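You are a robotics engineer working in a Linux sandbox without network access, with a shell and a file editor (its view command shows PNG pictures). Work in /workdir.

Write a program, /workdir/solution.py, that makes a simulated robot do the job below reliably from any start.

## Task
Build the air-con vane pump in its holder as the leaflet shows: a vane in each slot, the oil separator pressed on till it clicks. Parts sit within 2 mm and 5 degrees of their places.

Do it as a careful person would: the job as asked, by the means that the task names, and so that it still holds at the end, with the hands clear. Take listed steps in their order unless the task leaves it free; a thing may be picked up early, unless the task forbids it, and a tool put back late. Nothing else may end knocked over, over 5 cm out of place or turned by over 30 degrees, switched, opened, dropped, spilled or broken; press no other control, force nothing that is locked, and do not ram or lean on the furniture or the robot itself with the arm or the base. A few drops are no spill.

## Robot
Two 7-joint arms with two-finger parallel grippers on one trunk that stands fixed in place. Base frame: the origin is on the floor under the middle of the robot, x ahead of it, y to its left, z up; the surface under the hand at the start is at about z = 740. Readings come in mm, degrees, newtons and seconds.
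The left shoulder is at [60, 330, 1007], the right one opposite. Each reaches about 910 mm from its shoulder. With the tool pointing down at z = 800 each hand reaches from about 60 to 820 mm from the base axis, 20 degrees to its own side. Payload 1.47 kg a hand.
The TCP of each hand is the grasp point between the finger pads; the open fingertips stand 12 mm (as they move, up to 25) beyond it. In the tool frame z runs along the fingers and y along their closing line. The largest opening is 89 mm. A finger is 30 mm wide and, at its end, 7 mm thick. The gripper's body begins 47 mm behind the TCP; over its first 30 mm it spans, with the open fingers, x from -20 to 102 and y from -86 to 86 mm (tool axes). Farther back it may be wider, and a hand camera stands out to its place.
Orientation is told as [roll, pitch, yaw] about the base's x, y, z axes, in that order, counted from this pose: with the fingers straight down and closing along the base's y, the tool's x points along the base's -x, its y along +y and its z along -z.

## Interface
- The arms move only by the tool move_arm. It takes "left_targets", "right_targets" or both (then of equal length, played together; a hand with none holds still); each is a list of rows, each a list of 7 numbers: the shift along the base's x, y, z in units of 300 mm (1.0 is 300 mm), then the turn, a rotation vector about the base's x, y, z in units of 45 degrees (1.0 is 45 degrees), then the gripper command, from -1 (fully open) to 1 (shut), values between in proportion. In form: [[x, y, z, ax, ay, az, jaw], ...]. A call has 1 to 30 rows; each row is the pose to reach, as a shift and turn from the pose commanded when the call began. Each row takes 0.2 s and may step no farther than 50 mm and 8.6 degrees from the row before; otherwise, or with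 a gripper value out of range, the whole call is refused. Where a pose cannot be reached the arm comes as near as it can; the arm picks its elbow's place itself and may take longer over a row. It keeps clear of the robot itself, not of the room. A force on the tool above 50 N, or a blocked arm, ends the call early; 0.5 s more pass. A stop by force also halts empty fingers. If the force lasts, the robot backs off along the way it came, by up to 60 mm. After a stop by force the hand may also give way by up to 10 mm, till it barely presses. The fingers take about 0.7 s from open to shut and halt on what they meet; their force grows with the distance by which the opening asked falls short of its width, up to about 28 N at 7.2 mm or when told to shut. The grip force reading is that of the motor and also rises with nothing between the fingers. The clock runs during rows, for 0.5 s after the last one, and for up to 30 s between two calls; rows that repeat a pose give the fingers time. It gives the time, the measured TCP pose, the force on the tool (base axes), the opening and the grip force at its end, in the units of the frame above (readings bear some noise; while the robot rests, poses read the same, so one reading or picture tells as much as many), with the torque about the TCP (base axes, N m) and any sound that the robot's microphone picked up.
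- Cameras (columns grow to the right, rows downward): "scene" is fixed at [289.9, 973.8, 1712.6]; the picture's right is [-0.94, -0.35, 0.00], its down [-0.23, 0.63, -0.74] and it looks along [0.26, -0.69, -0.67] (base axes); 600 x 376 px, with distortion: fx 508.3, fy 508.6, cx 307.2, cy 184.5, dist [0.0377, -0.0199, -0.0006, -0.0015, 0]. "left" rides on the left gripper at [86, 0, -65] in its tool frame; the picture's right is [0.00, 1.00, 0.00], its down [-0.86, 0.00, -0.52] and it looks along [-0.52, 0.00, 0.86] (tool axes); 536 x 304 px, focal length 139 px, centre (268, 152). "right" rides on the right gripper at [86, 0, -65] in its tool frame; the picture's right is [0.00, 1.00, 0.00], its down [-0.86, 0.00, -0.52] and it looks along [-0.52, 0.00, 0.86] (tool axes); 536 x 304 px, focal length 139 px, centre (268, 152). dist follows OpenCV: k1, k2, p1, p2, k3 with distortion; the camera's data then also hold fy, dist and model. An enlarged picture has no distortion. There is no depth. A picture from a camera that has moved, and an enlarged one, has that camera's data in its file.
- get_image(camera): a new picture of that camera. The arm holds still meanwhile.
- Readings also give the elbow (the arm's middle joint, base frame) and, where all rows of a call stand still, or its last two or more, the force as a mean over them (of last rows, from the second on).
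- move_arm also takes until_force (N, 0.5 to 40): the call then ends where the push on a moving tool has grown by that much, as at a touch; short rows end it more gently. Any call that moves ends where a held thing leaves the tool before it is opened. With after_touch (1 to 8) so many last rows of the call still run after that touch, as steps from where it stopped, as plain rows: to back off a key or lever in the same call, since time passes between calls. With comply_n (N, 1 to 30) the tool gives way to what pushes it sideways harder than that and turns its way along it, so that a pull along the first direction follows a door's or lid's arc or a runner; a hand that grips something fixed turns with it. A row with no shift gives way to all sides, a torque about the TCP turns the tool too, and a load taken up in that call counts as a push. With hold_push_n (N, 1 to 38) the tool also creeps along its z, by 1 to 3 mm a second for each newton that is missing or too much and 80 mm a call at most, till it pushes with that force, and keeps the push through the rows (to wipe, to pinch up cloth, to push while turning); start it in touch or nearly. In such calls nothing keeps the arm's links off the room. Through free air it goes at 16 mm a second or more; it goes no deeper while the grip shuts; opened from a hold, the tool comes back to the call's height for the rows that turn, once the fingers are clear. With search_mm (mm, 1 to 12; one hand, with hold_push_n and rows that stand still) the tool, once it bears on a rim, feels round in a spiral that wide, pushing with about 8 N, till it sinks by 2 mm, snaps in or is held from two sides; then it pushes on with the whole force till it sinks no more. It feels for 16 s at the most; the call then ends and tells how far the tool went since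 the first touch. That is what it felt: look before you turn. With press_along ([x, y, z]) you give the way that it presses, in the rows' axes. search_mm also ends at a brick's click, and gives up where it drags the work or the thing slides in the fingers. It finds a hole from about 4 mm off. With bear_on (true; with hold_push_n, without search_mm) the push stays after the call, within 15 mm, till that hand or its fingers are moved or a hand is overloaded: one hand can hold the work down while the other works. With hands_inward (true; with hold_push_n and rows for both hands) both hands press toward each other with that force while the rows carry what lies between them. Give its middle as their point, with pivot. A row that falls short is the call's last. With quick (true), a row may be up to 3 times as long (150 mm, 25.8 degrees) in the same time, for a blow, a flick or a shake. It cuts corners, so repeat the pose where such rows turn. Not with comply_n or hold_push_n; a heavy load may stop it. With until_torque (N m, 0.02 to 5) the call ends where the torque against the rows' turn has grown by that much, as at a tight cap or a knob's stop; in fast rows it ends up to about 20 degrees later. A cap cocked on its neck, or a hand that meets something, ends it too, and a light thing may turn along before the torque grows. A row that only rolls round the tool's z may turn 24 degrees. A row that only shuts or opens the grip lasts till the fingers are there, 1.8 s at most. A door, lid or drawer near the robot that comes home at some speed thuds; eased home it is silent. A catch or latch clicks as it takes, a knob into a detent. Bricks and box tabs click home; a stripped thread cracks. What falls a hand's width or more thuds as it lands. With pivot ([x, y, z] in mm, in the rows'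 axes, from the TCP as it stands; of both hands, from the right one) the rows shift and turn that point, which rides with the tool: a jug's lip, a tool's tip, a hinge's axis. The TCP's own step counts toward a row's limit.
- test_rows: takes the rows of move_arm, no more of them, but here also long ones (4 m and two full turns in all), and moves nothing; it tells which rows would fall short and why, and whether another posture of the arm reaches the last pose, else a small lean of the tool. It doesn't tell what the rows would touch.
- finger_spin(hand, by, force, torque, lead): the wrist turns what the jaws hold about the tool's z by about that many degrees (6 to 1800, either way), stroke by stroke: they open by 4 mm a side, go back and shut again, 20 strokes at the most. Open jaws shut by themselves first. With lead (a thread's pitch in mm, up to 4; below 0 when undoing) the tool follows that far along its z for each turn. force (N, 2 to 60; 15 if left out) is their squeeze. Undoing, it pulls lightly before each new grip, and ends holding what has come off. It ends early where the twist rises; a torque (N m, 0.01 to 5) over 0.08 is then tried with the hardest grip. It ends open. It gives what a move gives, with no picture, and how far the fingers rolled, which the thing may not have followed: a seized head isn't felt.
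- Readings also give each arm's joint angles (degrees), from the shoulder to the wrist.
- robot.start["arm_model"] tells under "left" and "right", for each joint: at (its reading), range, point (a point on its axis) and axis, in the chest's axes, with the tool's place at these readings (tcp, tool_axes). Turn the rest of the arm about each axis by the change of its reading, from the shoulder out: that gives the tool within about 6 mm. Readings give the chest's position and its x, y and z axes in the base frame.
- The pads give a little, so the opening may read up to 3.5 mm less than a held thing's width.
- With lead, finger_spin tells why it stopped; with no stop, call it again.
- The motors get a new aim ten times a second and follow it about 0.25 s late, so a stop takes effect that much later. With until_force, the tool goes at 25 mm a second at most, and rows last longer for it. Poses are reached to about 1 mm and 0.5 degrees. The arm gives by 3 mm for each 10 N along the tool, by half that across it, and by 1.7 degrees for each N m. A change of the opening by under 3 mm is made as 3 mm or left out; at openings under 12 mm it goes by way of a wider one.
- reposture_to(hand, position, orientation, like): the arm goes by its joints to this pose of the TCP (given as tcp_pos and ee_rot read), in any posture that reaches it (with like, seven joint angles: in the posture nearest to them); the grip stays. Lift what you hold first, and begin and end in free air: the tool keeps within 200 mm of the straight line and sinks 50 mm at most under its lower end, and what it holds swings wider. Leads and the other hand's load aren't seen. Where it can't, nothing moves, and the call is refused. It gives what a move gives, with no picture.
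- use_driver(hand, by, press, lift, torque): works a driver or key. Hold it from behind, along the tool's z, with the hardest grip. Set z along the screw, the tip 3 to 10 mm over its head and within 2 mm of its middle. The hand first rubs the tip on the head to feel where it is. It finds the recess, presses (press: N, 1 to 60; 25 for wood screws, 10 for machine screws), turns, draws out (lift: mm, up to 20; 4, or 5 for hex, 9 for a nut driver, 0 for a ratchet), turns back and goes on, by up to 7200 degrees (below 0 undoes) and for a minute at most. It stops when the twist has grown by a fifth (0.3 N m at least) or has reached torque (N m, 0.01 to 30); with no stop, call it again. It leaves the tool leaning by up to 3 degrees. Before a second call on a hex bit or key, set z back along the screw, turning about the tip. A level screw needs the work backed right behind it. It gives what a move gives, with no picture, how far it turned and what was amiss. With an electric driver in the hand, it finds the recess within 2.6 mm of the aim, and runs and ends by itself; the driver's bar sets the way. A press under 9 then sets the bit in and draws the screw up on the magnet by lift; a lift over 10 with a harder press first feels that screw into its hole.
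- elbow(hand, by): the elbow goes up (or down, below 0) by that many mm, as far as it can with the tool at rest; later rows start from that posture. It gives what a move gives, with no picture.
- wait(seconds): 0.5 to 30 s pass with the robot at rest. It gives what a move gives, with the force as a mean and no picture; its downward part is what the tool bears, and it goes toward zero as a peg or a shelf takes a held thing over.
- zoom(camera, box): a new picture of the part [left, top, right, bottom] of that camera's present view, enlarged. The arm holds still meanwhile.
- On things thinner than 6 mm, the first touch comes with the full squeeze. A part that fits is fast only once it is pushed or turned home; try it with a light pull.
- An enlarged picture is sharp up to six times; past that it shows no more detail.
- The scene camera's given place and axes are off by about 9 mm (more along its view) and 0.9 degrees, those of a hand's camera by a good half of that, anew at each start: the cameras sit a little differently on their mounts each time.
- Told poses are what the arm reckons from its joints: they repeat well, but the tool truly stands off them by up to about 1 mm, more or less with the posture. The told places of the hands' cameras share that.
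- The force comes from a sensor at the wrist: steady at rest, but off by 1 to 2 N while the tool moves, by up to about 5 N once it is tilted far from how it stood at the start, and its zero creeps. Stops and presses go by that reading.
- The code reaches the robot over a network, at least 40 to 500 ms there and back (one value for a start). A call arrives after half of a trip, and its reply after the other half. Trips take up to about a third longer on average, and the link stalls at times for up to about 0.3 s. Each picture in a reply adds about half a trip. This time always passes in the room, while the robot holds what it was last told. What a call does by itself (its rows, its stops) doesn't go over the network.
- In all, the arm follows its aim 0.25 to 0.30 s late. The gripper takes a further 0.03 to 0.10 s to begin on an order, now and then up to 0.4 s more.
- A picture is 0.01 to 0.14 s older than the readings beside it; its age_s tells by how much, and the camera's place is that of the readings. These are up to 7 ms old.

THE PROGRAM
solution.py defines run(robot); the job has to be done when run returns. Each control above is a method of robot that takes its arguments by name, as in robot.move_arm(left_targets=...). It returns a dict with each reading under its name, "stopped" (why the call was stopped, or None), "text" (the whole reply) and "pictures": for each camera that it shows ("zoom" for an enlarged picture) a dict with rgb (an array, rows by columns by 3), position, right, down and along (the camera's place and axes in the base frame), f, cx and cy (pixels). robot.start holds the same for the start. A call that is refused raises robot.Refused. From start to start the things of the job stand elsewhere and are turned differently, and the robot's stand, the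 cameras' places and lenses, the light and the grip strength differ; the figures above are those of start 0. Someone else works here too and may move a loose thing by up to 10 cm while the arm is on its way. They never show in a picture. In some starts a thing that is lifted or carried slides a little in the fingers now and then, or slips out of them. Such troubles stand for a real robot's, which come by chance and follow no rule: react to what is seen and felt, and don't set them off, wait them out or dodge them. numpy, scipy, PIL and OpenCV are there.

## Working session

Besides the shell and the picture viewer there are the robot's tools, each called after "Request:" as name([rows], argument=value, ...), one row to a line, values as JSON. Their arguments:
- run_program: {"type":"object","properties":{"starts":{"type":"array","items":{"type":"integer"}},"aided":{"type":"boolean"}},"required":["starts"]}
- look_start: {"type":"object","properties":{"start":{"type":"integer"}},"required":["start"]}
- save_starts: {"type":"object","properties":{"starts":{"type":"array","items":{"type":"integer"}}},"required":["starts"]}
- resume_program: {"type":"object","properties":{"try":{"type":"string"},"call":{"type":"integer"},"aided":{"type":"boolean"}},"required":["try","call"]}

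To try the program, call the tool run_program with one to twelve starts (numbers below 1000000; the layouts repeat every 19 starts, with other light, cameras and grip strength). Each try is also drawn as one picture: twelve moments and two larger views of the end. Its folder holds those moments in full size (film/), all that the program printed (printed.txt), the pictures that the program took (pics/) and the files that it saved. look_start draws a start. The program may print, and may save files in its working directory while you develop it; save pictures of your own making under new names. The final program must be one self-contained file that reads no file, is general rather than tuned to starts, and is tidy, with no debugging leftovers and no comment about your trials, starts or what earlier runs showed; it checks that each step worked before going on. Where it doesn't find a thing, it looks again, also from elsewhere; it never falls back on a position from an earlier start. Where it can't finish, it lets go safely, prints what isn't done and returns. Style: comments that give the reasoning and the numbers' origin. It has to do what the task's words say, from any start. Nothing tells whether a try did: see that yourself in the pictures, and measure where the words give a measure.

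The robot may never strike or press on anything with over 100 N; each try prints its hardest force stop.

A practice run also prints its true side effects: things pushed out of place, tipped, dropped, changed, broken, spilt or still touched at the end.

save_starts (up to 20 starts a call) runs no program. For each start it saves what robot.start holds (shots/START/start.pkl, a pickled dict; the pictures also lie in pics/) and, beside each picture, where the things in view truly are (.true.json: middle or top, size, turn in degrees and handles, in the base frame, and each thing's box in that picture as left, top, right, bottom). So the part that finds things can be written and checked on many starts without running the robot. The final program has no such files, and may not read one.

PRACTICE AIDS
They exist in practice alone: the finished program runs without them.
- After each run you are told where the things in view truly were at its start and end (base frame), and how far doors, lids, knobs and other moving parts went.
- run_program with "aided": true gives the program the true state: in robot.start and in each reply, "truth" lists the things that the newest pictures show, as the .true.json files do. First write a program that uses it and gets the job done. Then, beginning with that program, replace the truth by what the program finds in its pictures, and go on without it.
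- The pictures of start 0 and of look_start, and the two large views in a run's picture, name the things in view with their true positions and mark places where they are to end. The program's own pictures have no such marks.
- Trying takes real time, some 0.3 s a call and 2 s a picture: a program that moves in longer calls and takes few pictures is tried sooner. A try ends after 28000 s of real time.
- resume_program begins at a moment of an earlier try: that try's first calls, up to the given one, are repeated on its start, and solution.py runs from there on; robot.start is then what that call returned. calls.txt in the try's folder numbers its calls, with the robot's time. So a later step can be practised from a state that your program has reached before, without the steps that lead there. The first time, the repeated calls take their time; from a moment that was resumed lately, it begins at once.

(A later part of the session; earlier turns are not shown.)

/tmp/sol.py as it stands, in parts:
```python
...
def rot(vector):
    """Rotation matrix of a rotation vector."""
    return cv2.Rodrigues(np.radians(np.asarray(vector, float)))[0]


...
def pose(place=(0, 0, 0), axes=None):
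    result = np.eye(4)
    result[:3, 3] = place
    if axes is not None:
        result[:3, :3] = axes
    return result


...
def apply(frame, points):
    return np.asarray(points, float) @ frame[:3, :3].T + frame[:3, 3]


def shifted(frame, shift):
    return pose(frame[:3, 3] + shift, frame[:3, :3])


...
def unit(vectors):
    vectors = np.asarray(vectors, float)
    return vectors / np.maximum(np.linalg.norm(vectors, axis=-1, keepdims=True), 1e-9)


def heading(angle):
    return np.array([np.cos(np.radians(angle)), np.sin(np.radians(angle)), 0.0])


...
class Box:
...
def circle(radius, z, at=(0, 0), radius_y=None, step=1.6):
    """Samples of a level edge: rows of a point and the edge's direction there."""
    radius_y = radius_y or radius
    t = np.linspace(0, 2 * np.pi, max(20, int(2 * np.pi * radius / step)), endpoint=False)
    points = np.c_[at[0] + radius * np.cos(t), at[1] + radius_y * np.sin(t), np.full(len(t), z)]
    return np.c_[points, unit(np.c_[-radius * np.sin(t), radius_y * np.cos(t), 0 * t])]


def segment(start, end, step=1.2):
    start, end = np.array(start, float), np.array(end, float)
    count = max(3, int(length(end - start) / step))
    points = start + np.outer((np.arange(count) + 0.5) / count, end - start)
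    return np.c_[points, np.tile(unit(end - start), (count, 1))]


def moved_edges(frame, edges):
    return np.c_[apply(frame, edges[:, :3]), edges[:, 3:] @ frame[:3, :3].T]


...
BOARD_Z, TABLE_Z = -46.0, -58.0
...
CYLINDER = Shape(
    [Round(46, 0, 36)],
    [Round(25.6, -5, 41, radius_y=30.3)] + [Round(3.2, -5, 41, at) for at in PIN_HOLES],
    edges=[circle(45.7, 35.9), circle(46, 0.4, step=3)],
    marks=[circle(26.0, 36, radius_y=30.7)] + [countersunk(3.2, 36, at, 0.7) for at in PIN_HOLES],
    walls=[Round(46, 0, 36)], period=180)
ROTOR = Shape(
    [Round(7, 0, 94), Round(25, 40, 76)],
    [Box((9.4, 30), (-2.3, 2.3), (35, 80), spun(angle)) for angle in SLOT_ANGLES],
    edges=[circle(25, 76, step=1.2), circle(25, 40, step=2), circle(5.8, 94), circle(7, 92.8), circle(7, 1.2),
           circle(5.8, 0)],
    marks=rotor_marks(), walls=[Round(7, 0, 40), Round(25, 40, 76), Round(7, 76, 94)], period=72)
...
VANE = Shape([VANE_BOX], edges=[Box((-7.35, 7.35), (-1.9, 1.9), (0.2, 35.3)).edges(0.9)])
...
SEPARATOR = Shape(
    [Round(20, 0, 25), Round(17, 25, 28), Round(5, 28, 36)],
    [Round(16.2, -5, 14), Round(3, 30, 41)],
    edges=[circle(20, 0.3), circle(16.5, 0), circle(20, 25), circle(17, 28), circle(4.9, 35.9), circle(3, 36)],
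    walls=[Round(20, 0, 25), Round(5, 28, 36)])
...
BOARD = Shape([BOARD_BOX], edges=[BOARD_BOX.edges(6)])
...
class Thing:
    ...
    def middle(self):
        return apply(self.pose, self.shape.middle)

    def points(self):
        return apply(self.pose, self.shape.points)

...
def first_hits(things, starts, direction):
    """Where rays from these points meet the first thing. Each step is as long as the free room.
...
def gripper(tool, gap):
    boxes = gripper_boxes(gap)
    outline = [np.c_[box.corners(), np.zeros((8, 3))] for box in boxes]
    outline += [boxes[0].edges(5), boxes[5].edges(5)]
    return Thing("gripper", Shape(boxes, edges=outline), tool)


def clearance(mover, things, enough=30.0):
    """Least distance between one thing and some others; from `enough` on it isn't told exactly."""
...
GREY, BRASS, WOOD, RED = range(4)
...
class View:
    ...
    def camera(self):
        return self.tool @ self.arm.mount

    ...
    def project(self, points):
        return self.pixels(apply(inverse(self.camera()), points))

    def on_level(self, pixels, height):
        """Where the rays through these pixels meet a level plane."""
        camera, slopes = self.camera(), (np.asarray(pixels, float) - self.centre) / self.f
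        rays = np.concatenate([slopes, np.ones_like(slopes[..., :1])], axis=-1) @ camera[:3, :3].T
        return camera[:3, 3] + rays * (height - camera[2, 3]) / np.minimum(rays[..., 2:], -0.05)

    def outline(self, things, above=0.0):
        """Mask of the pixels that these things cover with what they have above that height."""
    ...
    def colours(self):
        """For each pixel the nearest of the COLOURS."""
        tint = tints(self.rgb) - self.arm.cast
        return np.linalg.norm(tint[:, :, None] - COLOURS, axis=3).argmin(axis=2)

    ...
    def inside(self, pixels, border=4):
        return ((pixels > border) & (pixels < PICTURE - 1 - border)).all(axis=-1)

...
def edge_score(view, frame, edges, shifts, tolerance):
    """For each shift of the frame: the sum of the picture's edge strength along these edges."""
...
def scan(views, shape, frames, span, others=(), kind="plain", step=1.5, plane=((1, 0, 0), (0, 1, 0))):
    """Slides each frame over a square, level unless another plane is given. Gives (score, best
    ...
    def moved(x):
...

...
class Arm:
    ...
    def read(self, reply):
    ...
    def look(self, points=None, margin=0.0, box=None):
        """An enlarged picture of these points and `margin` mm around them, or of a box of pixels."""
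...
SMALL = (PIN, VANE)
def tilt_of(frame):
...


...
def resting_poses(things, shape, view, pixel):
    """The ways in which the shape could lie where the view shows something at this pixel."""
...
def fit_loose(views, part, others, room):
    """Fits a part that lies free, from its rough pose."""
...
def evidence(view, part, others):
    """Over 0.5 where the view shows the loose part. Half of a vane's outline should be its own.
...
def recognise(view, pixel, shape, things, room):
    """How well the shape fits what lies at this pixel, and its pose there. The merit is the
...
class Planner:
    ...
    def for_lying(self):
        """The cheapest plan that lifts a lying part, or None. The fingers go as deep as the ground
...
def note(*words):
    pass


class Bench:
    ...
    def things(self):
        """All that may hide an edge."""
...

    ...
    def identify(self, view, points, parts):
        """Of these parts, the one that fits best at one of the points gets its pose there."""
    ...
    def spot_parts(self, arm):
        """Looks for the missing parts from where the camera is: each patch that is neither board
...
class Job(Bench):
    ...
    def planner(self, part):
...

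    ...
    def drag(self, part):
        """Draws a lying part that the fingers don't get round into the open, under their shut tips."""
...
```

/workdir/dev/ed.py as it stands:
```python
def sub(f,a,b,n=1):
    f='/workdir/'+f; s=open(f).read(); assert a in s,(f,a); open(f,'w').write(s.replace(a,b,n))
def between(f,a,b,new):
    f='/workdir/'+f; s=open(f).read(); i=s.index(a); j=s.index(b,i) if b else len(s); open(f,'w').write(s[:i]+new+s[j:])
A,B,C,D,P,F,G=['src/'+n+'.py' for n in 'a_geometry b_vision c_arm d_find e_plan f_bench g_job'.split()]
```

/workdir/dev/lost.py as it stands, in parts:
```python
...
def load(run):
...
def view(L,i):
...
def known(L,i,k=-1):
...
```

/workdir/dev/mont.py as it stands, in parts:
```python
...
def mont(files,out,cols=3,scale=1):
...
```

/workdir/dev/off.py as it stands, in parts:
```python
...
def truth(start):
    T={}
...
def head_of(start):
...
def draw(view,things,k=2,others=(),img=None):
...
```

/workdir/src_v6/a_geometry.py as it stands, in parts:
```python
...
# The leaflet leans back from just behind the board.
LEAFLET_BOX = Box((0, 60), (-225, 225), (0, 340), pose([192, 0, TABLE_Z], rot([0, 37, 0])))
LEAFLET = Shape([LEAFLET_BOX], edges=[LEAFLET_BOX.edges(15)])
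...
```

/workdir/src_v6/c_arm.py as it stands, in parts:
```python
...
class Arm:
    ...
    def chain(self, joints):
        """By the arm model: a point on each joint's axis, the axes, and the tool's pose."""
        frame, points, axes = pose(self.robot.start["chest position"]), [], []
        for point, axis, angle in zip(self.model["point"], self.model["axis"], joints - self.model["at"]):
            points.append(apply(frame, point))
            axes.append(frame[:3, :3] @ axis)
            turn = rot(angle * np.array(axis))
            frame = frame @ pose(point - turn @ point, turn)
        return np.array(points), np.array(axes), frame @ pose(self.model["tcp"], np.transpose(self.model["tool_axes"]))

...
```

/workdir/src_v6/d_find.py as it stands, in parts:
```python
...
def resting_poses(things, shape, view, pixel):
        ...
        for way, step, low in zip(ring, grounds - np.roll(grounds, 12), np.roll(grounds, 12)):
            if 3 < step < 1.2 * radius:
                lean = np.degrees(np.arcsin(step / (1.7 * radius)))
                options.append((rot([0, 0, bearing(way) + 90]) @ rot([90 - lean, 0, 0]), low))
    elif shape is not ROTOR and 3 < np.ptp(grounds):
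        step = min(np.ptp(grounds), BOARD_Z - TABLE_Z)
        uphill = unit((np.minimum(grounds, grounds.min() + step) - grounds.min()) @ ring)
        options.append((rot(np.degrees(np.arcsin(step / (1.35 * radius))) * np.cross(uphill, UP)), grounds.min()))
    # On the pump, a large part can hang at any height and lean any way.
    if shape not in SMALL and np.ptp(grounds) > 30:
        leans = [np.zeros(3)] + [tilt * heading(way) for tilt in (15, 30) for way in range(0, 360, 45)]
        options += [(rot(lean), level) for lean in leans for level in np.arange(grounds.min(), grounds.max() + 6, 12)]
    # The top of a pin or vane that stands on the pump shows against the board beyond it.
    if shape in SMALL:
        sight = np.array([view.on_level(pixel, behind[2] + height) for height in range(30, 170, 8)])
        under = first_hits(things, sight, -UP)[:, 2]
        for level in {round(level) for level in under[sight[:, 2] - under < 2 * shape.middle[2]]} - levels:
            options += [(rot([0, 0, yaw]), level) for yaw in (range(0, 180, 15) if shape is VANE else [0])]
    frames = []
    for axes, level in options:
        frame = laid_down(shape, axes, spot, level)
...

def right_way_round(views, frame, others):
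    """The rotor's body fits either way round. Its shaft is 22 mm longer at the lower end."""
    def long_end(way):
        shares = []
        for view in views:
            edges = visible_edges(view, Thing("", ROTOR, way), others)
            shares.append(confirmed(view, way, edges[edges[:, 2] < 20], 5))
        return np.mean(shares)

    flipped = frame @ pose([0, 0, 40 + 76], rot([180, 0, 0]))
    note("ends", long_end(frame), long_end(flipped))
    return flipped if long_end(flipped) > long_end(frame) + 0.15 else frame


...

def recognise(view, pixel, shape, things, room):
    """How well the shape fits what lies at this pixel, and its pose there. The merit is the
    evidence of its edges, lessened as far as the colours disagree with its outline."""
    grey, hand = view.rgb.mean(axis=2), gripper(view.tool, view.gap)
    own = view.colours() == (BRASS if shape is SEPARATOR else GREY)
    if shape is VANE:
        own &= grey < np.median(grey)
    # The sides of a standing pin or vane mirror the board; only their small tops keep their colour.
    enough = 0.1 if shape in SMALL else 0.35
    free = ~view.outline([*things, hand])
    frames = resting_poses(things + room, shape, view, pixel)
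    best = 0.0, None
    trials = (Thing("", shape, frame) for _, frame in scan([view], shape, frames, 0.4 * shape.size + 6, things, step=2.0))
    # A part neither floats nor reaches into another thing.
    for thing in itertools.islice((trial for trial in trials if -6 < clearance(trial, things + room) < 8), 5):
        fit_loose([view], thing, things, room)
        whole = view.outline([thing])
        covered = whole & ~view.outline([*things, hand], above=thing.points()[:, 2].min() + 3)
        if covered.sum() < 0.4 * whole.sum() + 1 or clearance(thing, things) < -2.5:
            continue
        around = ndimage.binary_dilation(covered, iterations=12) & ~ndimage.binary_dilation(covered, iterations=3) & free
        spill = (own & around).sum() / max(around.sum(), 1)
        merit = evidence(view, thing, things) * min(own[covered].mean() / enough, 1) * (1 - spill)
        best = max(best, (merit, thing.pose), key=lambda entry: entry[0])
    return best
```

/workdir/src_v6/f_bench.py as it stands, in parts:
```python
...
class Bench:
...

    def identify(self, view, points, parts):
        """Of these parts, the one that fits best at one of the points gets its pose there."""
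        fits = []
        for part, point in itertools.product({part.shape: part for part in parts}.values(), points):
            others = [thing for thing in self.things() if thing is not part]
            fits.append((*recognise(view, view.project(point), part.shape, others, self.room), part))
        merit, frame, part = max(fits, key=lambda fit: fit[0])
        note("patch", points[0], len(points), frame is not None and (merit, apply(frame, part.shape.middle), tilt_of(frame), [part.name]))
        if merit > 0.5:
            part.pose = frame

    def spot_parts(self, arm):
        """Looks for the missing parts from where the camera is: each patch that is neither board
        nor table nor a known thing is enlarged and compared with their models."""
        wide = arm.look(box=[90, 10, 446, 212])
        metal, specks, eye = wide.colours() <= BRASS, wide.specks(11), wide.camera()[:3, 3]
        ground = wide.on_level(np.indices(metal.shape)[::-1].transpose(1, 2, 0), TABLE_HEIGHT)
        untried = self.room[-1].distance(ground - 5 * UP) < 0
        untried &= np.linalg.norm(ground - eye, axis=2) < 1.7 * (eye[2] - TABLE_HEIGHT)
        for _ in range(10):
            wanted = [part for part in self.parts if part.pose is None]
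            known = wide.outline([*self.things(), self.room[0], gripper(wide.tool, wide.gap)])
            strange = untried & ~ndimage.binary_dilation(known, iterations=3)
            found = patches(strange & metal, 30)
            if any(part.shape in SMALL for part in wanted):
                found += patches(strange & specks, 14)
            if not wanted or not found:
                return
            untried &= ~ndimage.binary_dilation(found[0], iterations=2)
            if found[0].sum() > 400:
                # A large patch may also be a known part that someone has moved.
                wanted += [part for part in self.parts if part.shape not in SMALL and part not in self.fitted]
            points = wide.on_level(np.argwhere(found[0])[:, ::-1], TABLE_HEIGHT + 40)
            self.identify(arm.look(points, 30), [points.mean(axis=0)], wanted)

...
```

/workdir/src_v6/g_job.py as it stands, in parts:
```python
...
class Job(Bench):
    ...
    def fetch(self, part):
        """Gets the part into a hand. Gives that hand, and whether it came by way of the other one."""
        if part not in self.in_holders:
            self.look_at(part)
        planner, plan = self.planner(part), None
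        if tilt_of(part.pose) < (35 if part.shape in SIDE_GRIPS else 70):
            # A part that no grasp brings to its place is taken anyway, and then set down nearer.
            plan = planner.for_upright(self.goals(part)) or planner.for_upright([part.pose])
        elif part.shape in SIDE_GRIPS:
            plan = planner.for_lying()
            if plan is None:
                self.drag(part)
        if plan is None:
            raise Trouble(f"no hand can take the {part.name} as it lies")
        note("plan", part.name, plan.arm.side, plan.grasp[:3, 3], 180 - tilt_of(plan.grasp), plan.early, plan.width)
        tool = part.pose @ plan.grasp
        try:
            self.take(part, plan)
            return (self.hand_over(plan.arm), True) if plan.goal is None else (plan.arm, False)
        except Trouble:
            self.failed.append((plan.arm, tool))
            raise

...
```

View /workdir/dev/a.png

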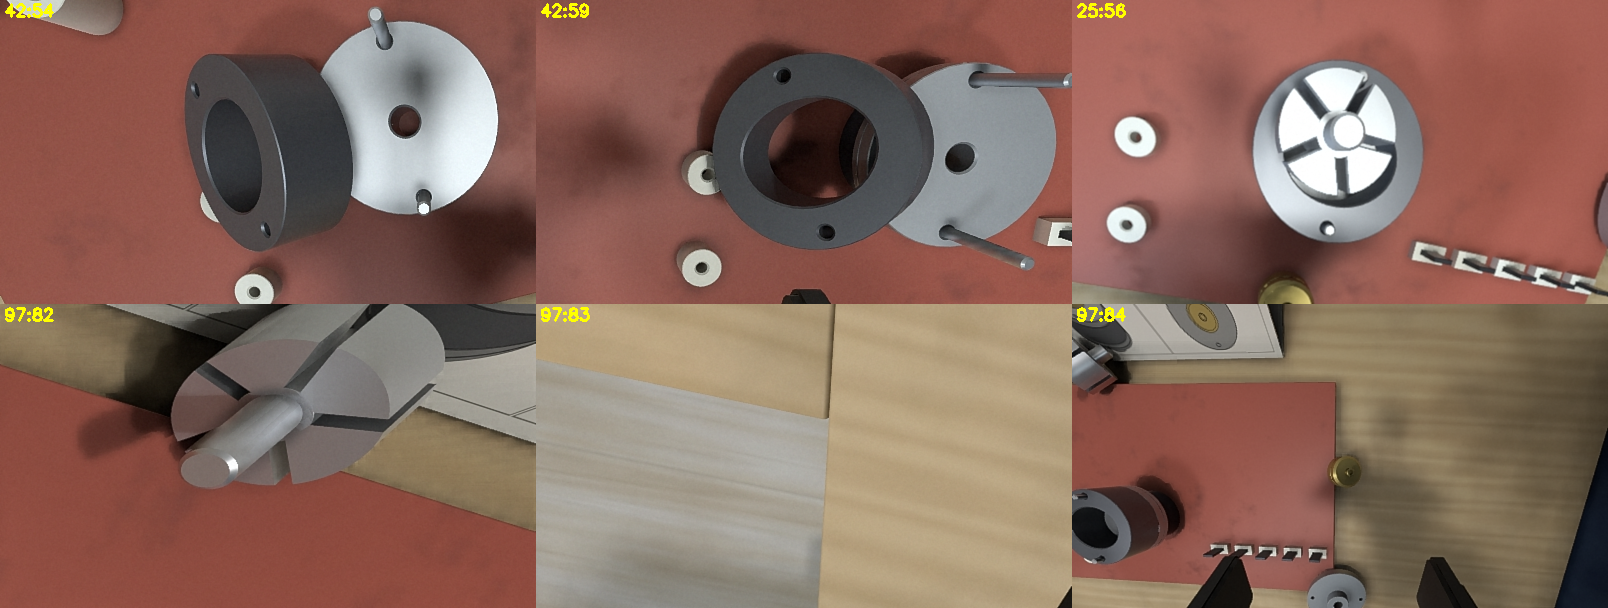

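```bash
cd /workdir && cat > /tmp/e1.py <<'EOF'
exec(open('/workdir/dev/ed.py').read())
between(D,"    # On the pump, a large part can hang at any height","    # The top of a pin or vane that stands","")
sub(D,'''def right_way_round(''','''def landed(shape, frame, eye, things):
    """The frame, slid along the line of sight to where the shape first touches something."""
    ray = unit(apply(frame, shape.middle) - eye)
    thing = Thing("", shape, shifted(frame, -70 * ray))
    for _ in range(12):
        room = clearance(thing, things)
        if room < 0.5:
            break
        thing.pose = shifted(thing.pose, (room + 0.5) * ray)
    return thing.pose


def leaning_poses(things, room, shape, view, pixel):
    """Against the pump, a holder or the leaflet, a large part can lean in any way."""
    eye, frames = view.camera()[:3, 3], []
    point = first_hits(things + room, eye, unit(view.on_level(pixel, 0) - eye))
    for tilt in range(0, 181 if shape in (ROTOR, SEPARATOR) else 61, 15):
        for way in np.linspace(0, 360, int(22 * np.sin(np.radians(tilt))) + 1, endpoint=False):
            axes = rot(tilt * heading(way))
            frames.append(landed(shape, pose(point - axes @ shape.middle, axes), eye, things + room))
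    return [landed(shape, frame, eye, things + room) for _, frame in scan([view], shape, frames, shape.size, things, step=3.0)[:20]]


def right_way_round(''')
between(D,'def recognise(',None,'''def recognise(view, pixel, shape, things, room, leaning=False):
    """How well the shape fits what lies at this pixel, and its pose there. The merit is the
    evidence of its edges, lessened as far as the colours disagree with its outline."""
    grey, hand = view.rgb.mean(axis=2), gripper(view.tool, view.gap)
    own = view.colours() == (BRASS if shape is SEPARATOR else GREY)
    if shape is VANE:
        own &= grey < np.median(grey)
    # The sides of a standing pin or vane mirror the board; only their small tops keep their colour.
    enough = 0.1 if shape in SMALL else 0.35
    free = ~view.outline([*things, hand])
    if leaning:
        found = scan([view], shape, leaning_poses(things, room, shape, view, pixel), 8, things, step=2.0)
    else:
        found = scan([view], shape, resting_poses(things + room, shape, view, pixel), 0.4 * shape.size + 6, things, step=2.0)
    best = 0.0, None
    trials = (Thing("", shape, frame) for _, frame in found)
    # A part neither floats nor reaches into another thing.
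    for thing in itertools.islice((trial for trial in trials if -6 < clearance(trial, things + room) < 8), 5):
        fit_loose([view], thing, things, room)
        whole = view.outline([thing])
        covered = whole & ~view.outline([*things, hand], above=thing.middle()[2])
        if DEBUG: print('   ', thing.middle(), round(tilt_of(thing.pose)), 'cl', round(clearance(thing, things), 1), round(clearance(thing, room), 1), 'cov', round(covered.sum() / whole.sum(), 2), 'ev', round(evidence(view, thing, things), 2))
        if covered.sum() < 0.4 * whole.sum() + 1 or clearance(thing, things) < -2.5:
            continue
        around = ndimage.binary_dilation(covered, iterations=12) & ~ndimage.binary_dilation(covered, iterations=3) & free
        spill = (own & around).sum() / max(around.sum(), 1)
        merit = evidence(view, thing, things) * min(own[covered].mean() / enough, 1) * (1 - spill)
        best = max(best, (merit, thing.pose), key=lambda entry: entry[0])
    return best
DEBUG = False
''')
EOF
python3 /tmp/e1.py
cat > dev/t126.py <<'EOF'
exec(open('/workdir/dev/lost.py').read().split("if __name__")[0])
DEBUG=True
ims=[]
def trace(run,i,shape,p):
    L,site,room=load(run);v=view(L,i);things=[t for t in known(L,i,0) if not(t.shape is shape and t.shape not in SMALL)]
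    t0=time.time();m,f=recognise(v,v.project(np.array(p,float)),shape,things,room,True)
    print(run,i,m,None if f is None else (apply(f,shape.middle),tilt_of(f)),round(time.time()-t0))
    ims.append(draw(v,[Thing('',shape,f)] if f is not None else [],1,things))
trace('029_start125',56,ROTOR,(654,52,845))
trace('029_start142',59,CYLINDER,(697.58,214.58,780))
trace('029_start142',54,CYLINDER,(704.19,216.79,780))
trace('029_start97',73,ROTOR,(764,158.5,780))
trace('029_start97',76,ROTOR,(760.4,151.7,780))
trace('029_start97',82,ROTOR,(762.5,142.6,780))
mont(ims,'/workdir/dev/a.png',3,1)
EOF
python3 dev/t126.py
```

```text
    [654.89  51.81 845.  ] 0 cl 0.1 30.0 cov 1.0 ev 0.82
    [656.54  44.54 873.33] 32 cl -0.2 30.0 cov 1.0 ev 0.47
    [655.24  51.18 864.27] 177 cl 0.1 30.0 cov 1.0 ev 0.74
    [650.52  48.59 846.23] 11 cl 0.6 30.0 cov 1.0 ev 0.67
    [640.26  62.67 878.07] 29 cl 0.1 30.0 cov 1.0 ev 0.46
029_start125 56 0.6888123804668211 (array([654.89,  51.81, 845.  ]), 0.0) 11
    [701.79 210.58 796.45] 30 cl -5.3 6.4 cov 0.81 ev 0.6
    [700.49 210.07 796.56] 41 cl 0.0 1.3 cov 0.81 ev 0.85
    [700.46 210.06 796.55] 41 cl -0.0 1.2 cov 0.81 ev 0.85
    [700.53 210.86 798.28] 33 cl -3.2 6.8 cov 1.0 ev 0.62
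    [703.13 215.93 802.42] 18 cl -4.0 19.9 cov 1.0 ev 0.54
029_start142 59 0.8522546291351318 (array([700.46, 210.06, 796.55]), 41.304044355076655) 11
    [700.97 210.93 795.42] 41 cl -0.8 0.1 cov 0.88 ev 0.87
    [690.48 189.77 813.52] 30 cl -4.7 23.8 cov 1.0 ev 0.34
    [694.67 166.65 851.28] 43 cl -1.9 30.0 cov 1.0 ev 0.33
    [692.39 208.33 827.84] 17 cl -0.4 30.0 cov 1.0 ev 0.24
    [706.54 188.66 815.02] 30 cl -3.3 25.1 cov 1.0 ev 0.31
029_start142 54 0.8613600238011434 (array([700.97, 210.93, 795.42]), 41.28546822108497) 13
    [773.69 147.93 789.95] 133 cl 30.0 -0.1 cov 1.0 ev 0.42
    [781.94 187.73 776.93] 75 cl 30.0 0.0 cov 1.0 ev 0.33
    [775.12 148.31 791.94] 34 cl 30.0 -0.4 cov 1.0 ev 0.34
    [772.91 171.36 798.86] 165 cl 30.0 -0.0 cov 1.0 ev 0.32
    [776.46 146.48 794.79] 50 cl 30.0 0.5 cov 1.0 ev 0.33
029_start97 73 0.3719091147638059 (array([773.69, 147.93, 789.95]), 133.30866200706996) 10
    [776.25 147.21 784.42] 90 cl 30.0 -0.2 cov 1.0 ev 0.35
    [754.86 200.39 780.31] 61 cl 20.5 -0.0 cov 1.0 ev 0.6
    [761.28 162.68 790.17] 135 cl 30.0 0.0 cov 1.0 ev 0.36
    [776.1  148.42 782.92] 90 cl 30.0 1.0 cov 1.0 ev 0.37
    [774.8  148.48 779.33] 74 cl 30.0 0.8 cov 1.0 ev 0.34
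029_start97 76 0.31232023482484506 (array([776.1 , 148.42, 782.92]), 90.00000000000013) 9
    [779.22 154.18 790.95] 119 cl 30.0 0.3 cov 1.0 ev 0.53
    [784.33 161.81 798.16] 59 cl 30.0 0.9 cov 1.0 ev 0.42
    [771.84 181.19 790.15] 135 cl 30.0 -0.0 cov 1.0 ev 0.35
    [778.16 151.18 787.97] 108 cl 30.0 -0.9 cov 1.0 ev 0.56
    [772.85 176.04 807.05] 106 cl 30.0 12.3 cov 1.0 ev 0.44
029_start97 82 0.42620972712284877 (array([778.16, 151.18, 787.97]), 107.58087951151025) 11
```

View /workdir/dev/a.png

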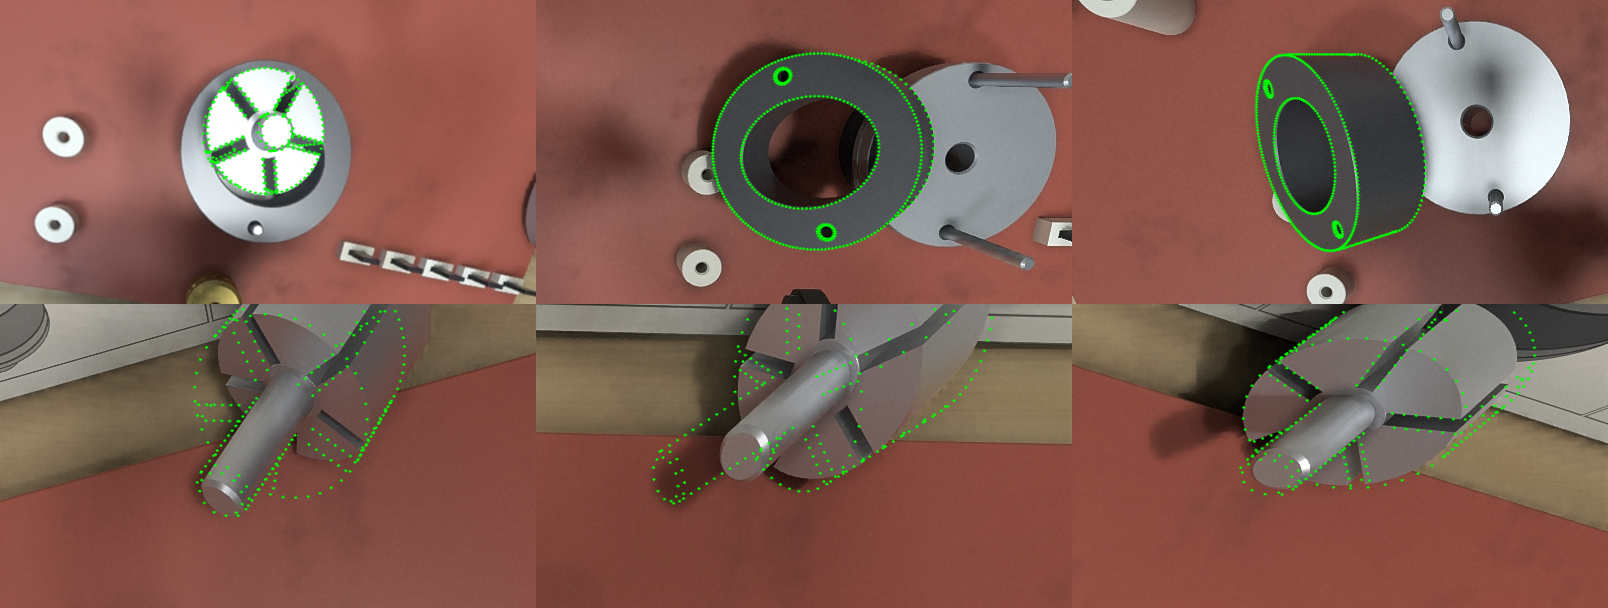

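```bash
cd /workdir && python3 - <<'EOF'
exec(open('/workdir/dev/lost.py').read().split("if __name__")[0])
T=truth(2)
for k,t in T.items(): print(k,{a:b for a,b in t.items() if a not in('name','box')})
L,site,room=load('029_start97')
ims=[]
for i in (72,75,81,84):
    v=view(L,i);ims.append(draw(v,[room[0]],1))
mont(ims,'/workdir/dev/a.png',2,1.5)
EOF
```

```text
oval-bore cylinder {'centre': [469.0, 128.0, 768.0], 'size': [92.0, 92.0, 36.0], 'yaw': 27.0, 'tilt': 14, 'foot_top_z': [736.0, 801.0]}
slotted rotor {'centre': [747.0, 177.0, 799.0], 'size': [50.0, 50.0, 94.0], 'yaw': -129.0, 'tilt': 0, 'foot_top_z': [752.0, 846.0]}
sliding vane {'centre': [547.0, -162.0, 770.0], 'size': [15.0, 4.0, 36.0], 'yaw': -90.0, 'tilt': 0, 'foot_top_z': [752.0, 787.0]}
compressor rear plate {'centre': [474.0, -192.0, 763.0], 'size': [92.0, 92.0, 26.0], 'yaw': 173.0, 'tilt': 13, 'foot_top_z': [737.0, 789.0]}
oil separator {'centre': [666.0, -201.0, 765.0], 'size': [40.0, 40.0, 36.0], 'yaw': 28.0, 'tilt': 25, 'foot_top_z': [737.0, 792.0]}
compressor front head {'centre': [597.0, 90.0, 776.0], 'size': [92.0, 92.0, 44.0], 'yaw': -90.0, 'tilt': 0, 'foot_top_z': [754.0, 798.0]}
red work board {'centre': [627.0, 90.0, 766.0], 'size': [550.0, 300.0, 52.0], 'yaw': -90.0, 'tilt': 0, 'foot_top_z': [740.0, 792.0]}
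```

View /workdir/dev/a.png

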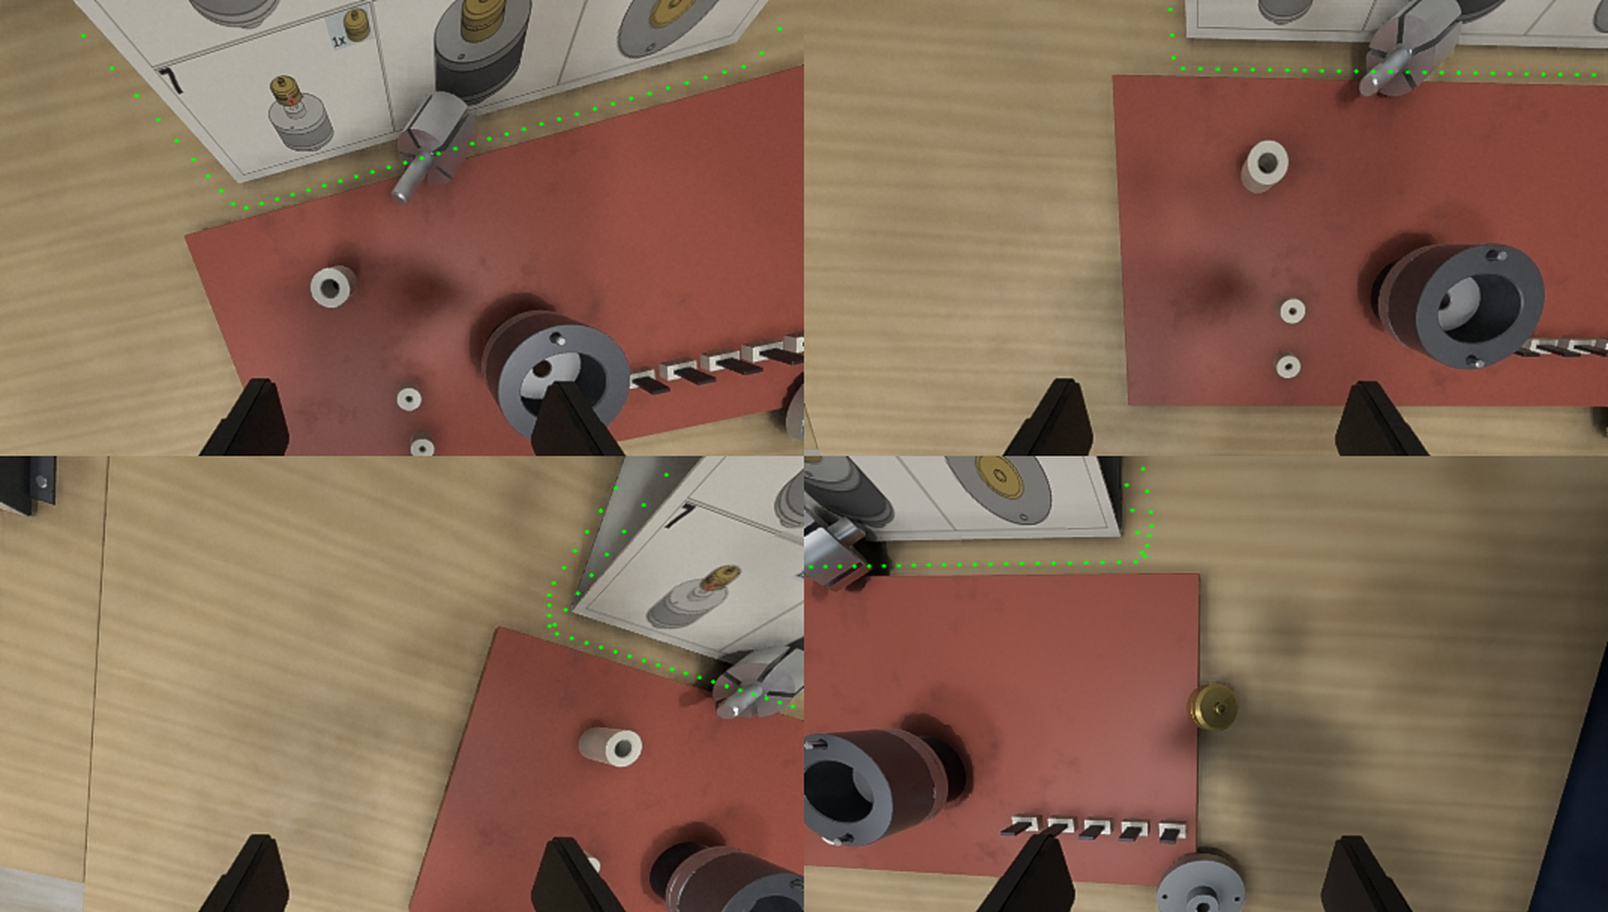

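```bash
cd /workdir && cat > dev/leaf.py <<'EOF'
exec(open('/workdir/dev/lost.py').read().split("if __name__")[0])
from scipy.optimize import minimize
def edges(p):
    x0,z0,lean,w,y0,yaw=p
    F=pose([x0,y0,TABLE_Z+z0],rot([0,0,yaw])@rot([0,lean,0]))
    e=np.vstack([segment([0,-w,0],[0,w,0],6),segment([0,-w,0],[0,-w,250],6),segment([0,w,0],[0,w,250],6)])
    return moved_edges(F,e)
ims=[]
for run in sys.argv[1:]:
    L,site,room=load(run)
    vs=[]
    for i,e in enumerate(L):
        if e['pic']['f']<215 and i>20:
            v=view(L,i)
            if v.inside(v.project(apply(site,edges([220,0,37,210,0,0])[:,:3]))).sum()>40: vs.append(v)
    vs=vs[:8]
    def score(p,tol):
        E=edges(p);return -sum(edge_score(v,site,E,np.zeros((1,3)),tol)[0] for v in vs)
    best=min(([x,0,l,w,0,0] for x in range(200,250,3) for l in (25,30,35,40,45) for w in (195,200,205,210,215,220)),key=lambda p:score(p,5))
    r=minimize(lambda d:score(np.array(best)+d,3),np.zeros(6),method='Nelder-Mead',options=dict(initial_simplex=np.vstack([np.zeros(6),np.diag([3,3,3,3,3,1.])]),maxfev=500))
    p=np.array(best)+r.x;print(run,site[:2,3],len(vs),p,round(r.fun))
    if vs:
      v=vs[-1];im=v.rgb.copy()
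      for q in v.project(apply(site,edges(p)[:,:3])): cv2.circle(im,tuple(np.round(q).astype(int)),1,(0,255,0),-1)
      ims.append(im)
mont(ims,'/workdir/dev/a.png',3,1)
EOF
python3 dev/leaf.py 029_start97 029_start122 029_start123 029_start125 029_start126 029_start127 029_start128 029_start142 025_start114 025_start110 025_start111 025_start113
```

```text
029_start97 [596.99  90.12] 8 [212.91  -0.58  25.83 210.65   3.01  -0.47] -460
029_start122 [647.07 -59.8 ] 1 [201.01   0.11  23.95 211.32  -0.52   0.19] -74
029_start123 [696.52 140.6 ] 5 [205.87  -2.68  30.61 225.14   3.08  -2.4 ] -334
029_start125 [647.48  39.77] 5 [201.97   0.37  29.31 195.34   0.19  -0.04] -323
029_start126 [597.06  39.91] 1 [208.43   0.58  42.24 219.42  -0.65  -0.59] -66
029_start127 [596.36  90.5 ] 1 [207.72  -0.04  37.92 195.28  -4.19  -1.03] -66
029_start128 [597.02  -9.8 ] 0 [200.   0.  25. 195.   0.   0.] 0
029_start142 [696.18 140.28] 4 [207.55   0.16  26.18 222.88   2.89  -1.51] -263
025_start114 [647.34  89.88] 8 [204.06   0.47  26.44 213.2    0.98  -0.21] -594
025_start110 [646.91  -9.48] 1 [203.25  -0.59  24.96 219.67   2.07   0.65] -65
025_start111 [597.43  90.09] 1 [205.33  -8.18  34.4  216.05  -1.72   0.26] -78
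025_start113 [597.08 -59.31] 1 [206.99   0.11  24.03 208.16   3.     0.89] -73
```

```bash
cd /workdir && cat > dev/leaf2.py <<'EOF'
exec(open('/workdir/dev/leaf.py').read().split("ims=[]")[0])
ims=[]
for run,idx in (('029_start97',(72,81,75)),('025_start114',None),('029_start123',None)):
    L,site,room=load(run)
    if idx is None: idx=[i for i,e in enumerate(L) if e['pic']['f']<215 and i>20 and view(L,i).inside(view(L,i).project(apply(site,edges([220,0,37,210,0,0])[:,:3]))).sum()>40][:3]
    for i in idx:
        v=view(L,i);im=v.rgb.copy()
        for p,c in (([207,0,25,210,0,0],(0,255,0)),([192,0,37,225,0,0],(255,0,0))):
            for q in v.project(apply(site,edges(p)[:,:3])): cv2.circle(im,tuple(np.round(q).astype(int)),1,c,-1)
        ims.append(im)
mont(ims,'/workdir/dev/a.png',3,1)
EOF
python3 dev/leaf2.py; ls start0/pics; python3 -c "
import json;d=json.load(open('/workdir/shots/0/pics/000_scene.true.json'));print([t['name'] for t in d['things']])"
```

```text
000_left.json
000_left.png
000_right.json
000_right.png
000_scene.json
000_scene.png
['dowel pin', 'dowel pin', 'oval-bore cylinder', 'slotted rotor', 'sliding vane', 'sliding vane', 'sliding vane', 'sliding vane', 'sliding vane', 'compressor rear plate', 'oil separator', 'compressor front head', 'red work board']
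```

View /workdir/dev/a.png

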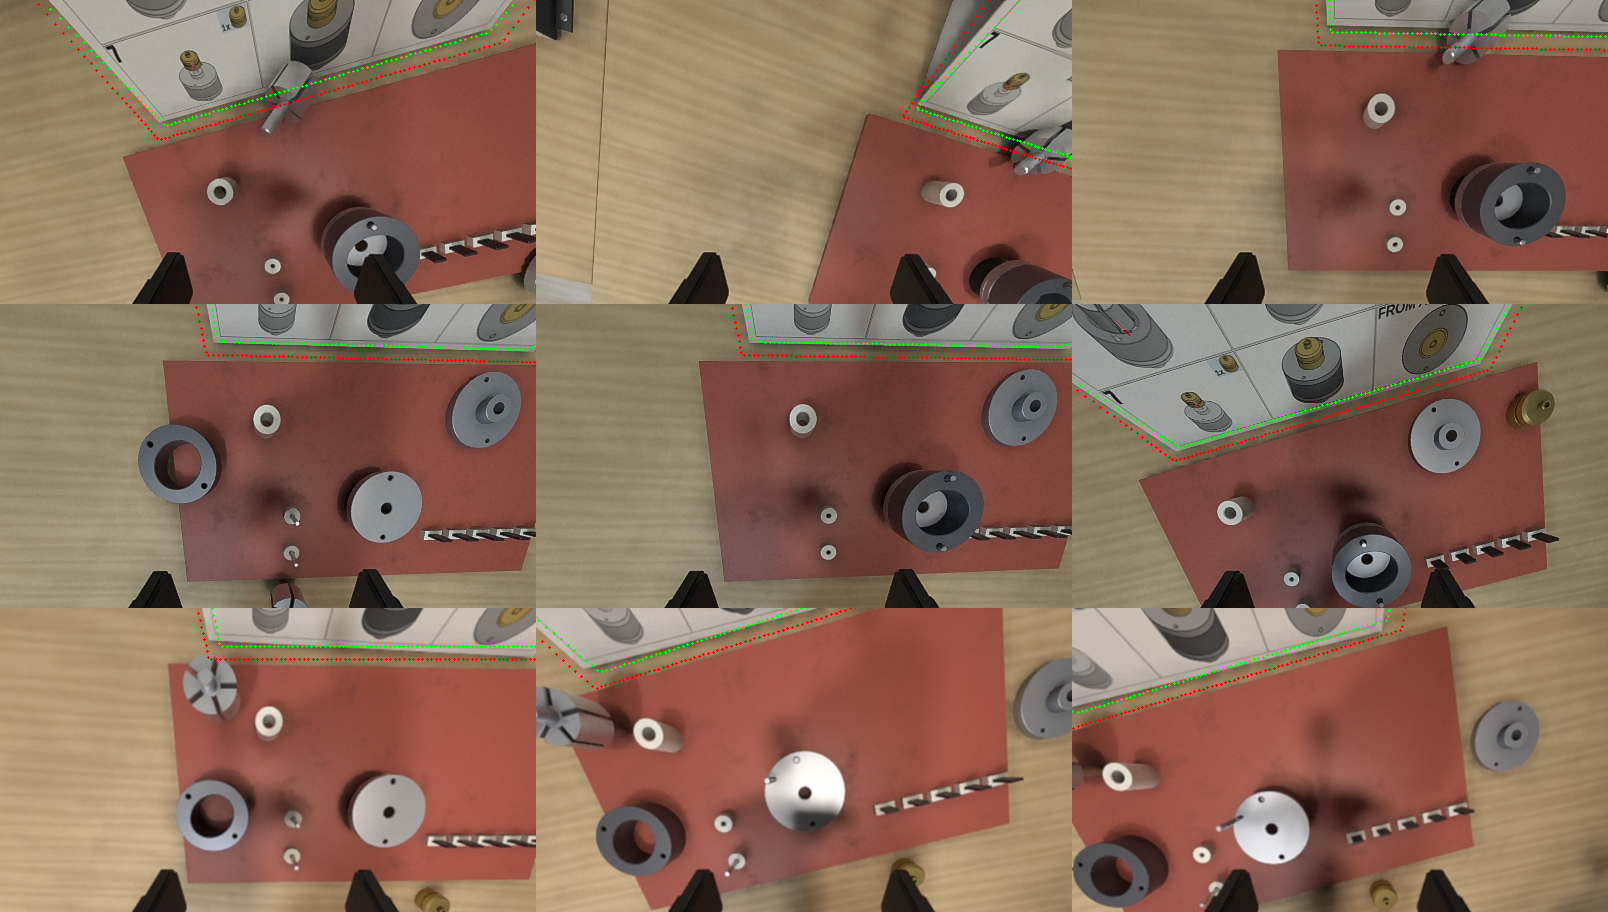

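```bash
cd /workdir && cat > dev/leaf3.py <<'EOF'
exec(open('/workdir/dev/leaf.py').read().split("ims=[]")[0])
ims=[]
for s in (0,2,9,8,18,12):
    st=pickle.load(open(f'/workdir/shots/{s}/start.pkl','rb'));P=st['pictures']['scene']
    R=np.array([P['right'],P['down'],P['along']]);K=np.array([[P['f'],0,P['cx']],[0,P.get('fy',P['f']),P['cy']],[0,0,1]])
    site=pose([*head_of(s),798])
    im=cv2.resize(P['rgb'],None,fx=3,fy=3,interpolation=cv2.INTER_CUBIC)
    def pr(X): return (cv2.projectPoints((X-P['position'])@R.T,np.zeros(3),np.zeros(3),K,np.array(P.get('dist',[0]*5),float))[0][:,0])*3
    for p,c in (([207,0,25,210,0,0],(0,255,0)),([192,0,37,225,0,0],(255,0,0))):
        for q in pr(apply(site,edges(p)[:,:3])): cv2.circle(im,tuple(np.round(q).astype(int)),1,c,-1)
    for q in pr(apply(site,BOARD.points)): cv2.circle(im,tuple(np.round(q).astype(int)),1,(0,0,255),-1)
    c=pr(apply(site,[[200,0,60]]))[0].astype(int);x0=max(c[0]-330,0);y0=max(c[1]-300,0)
    ims.append(cv2.resize(im[y0:y0+600,x0:x0+660],(530,480)))
mont(ims,'/workdir/dev/a.png',3,1)
EOF
python3 dev/leaf3.py
```

```text
(no output)
```

View /workdir/dev/a.png

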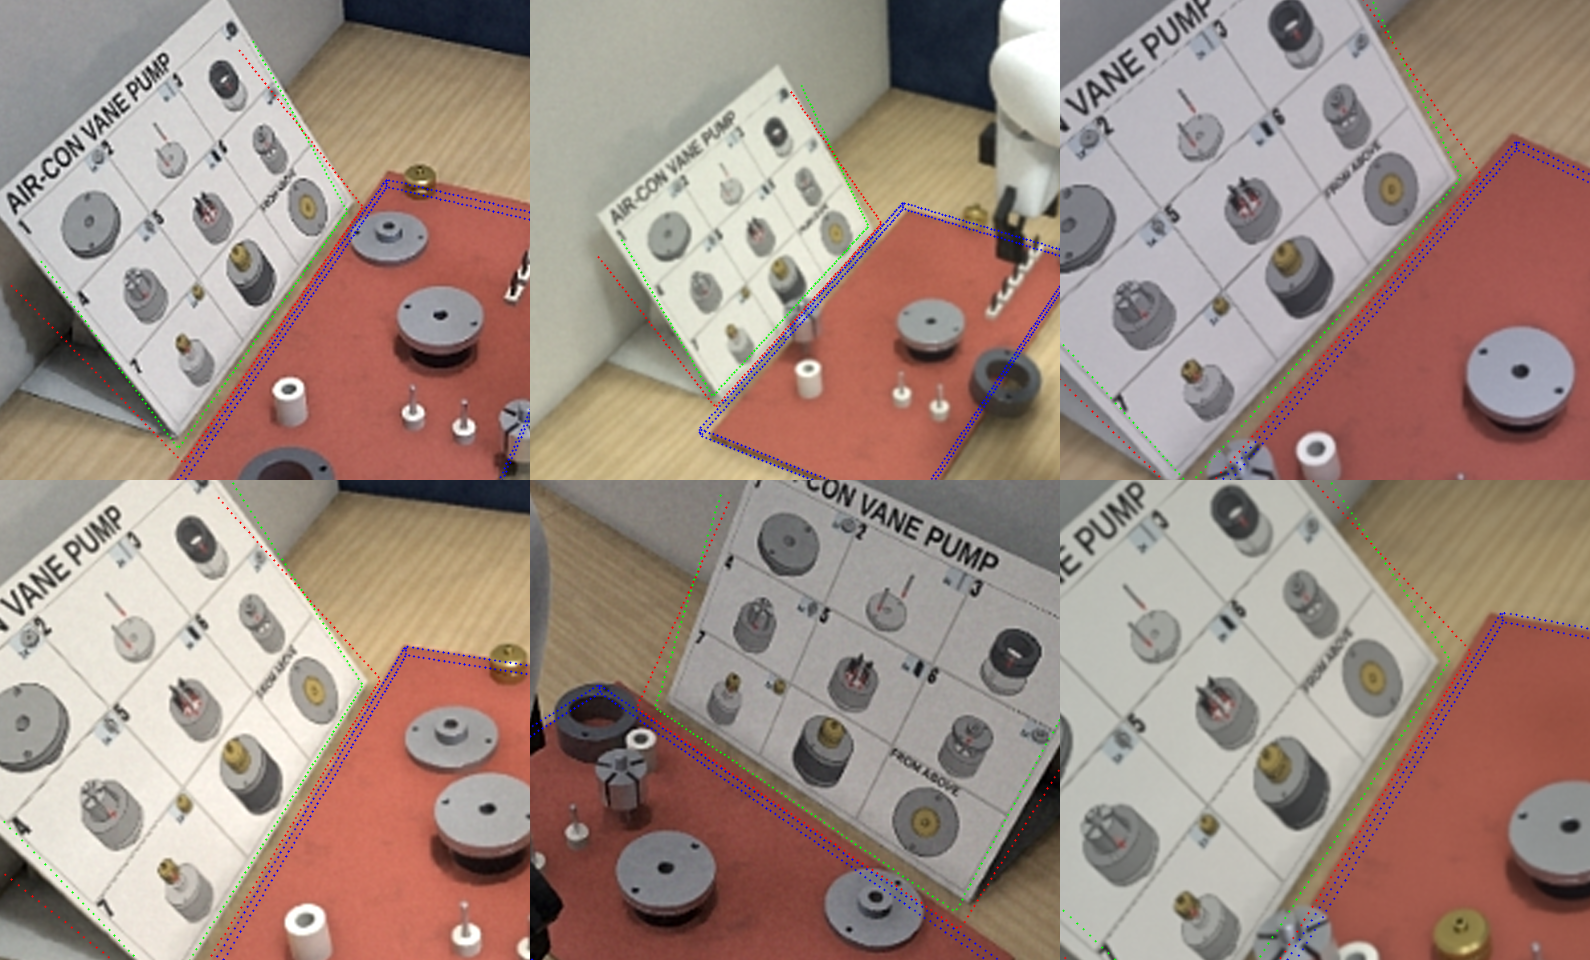

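```bash
cd /workdir && (python3 dev/plans.py $(seq 0 18) > /tmp/plans_old.txt 2>&1 &) ; sleep 5; cat > /tmp/e2.py <<'EOF'
exec(open('/workdir/dev/ed.py').read())
sub(A,"Box((0, 60), (-225, 225), (0, 340), pose([192, 0, TABLE_Z], rot([0, 37, 0])))","Box((0, 60), (-215, 215), (0, 340), pose([205, 0, TABLE_Z], rot([0, 25, 0])))")
between(F,"    def identify(","    def spot_parts(",'''    def identify(self, view, points, parts):
        """Of these parts, the one that fits best at one of the points gets its pose there. A large
        part that has gone astray is also tried leaning, unless something fits really well."""
        def fit(part, point, leaning):
            others = [thing for thing in self.things() if thing is not part]
            return *recognise(view, view.project(point), part.shape, others, self.room, leaning), part

        fits = [fit(part, point, False) for part in {part.shape: part for part in parts}.values() for point in points]
        if self.setbacks and max(entry[0] for entry in fits) < 0.75:
            fits += [fit(part, np.mean(points, axis=0), True) for part in parts if part.pose is None and part.shape not in SMALL]
        merit, frame, part = max(fits, key=lambda entry: entry[0])
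        note("patch", points[0], len(points), frame is not None and (merit, apply(frame, part.shape.middle), tilt_of(frame), [part.name]))
        if merit > 0.5:
            part.pose = frame

''')
sub(F,'''            if found[0].sum() > 400:
                # A large patch may also be a known part that someone has moved.
''','''            large = found[0].sum() > 400
            if large:
                # It may also be a known part that someone has moved.
''')
sub(F,"self.identify(arm.look(points, 30), ","self.identify(arm.look(points, 45 if large else 30), ")
sub(G,'''            plan = planner.for_lying()
            if plan is None:
                self.drag(part)
        if plan is None:
''','''            plan = planner.for_lying()
        if plan is None:
            if part not in self.in_holders:
                self.drag(part)
''')
EOF
python3 /tmp/e2.py; python3 dev/plans.py $(seq 0 18) > /tmp/plans_new.txt 2>&1; sleep 10; paste -d'\n' /tmp/plans_old.txt /tmp/plans_new.txt | cut -c1-150
```

```text
Still running in the background as job /tmp/bash_jobs.1000/7f2540523479 (pid 12861).
```

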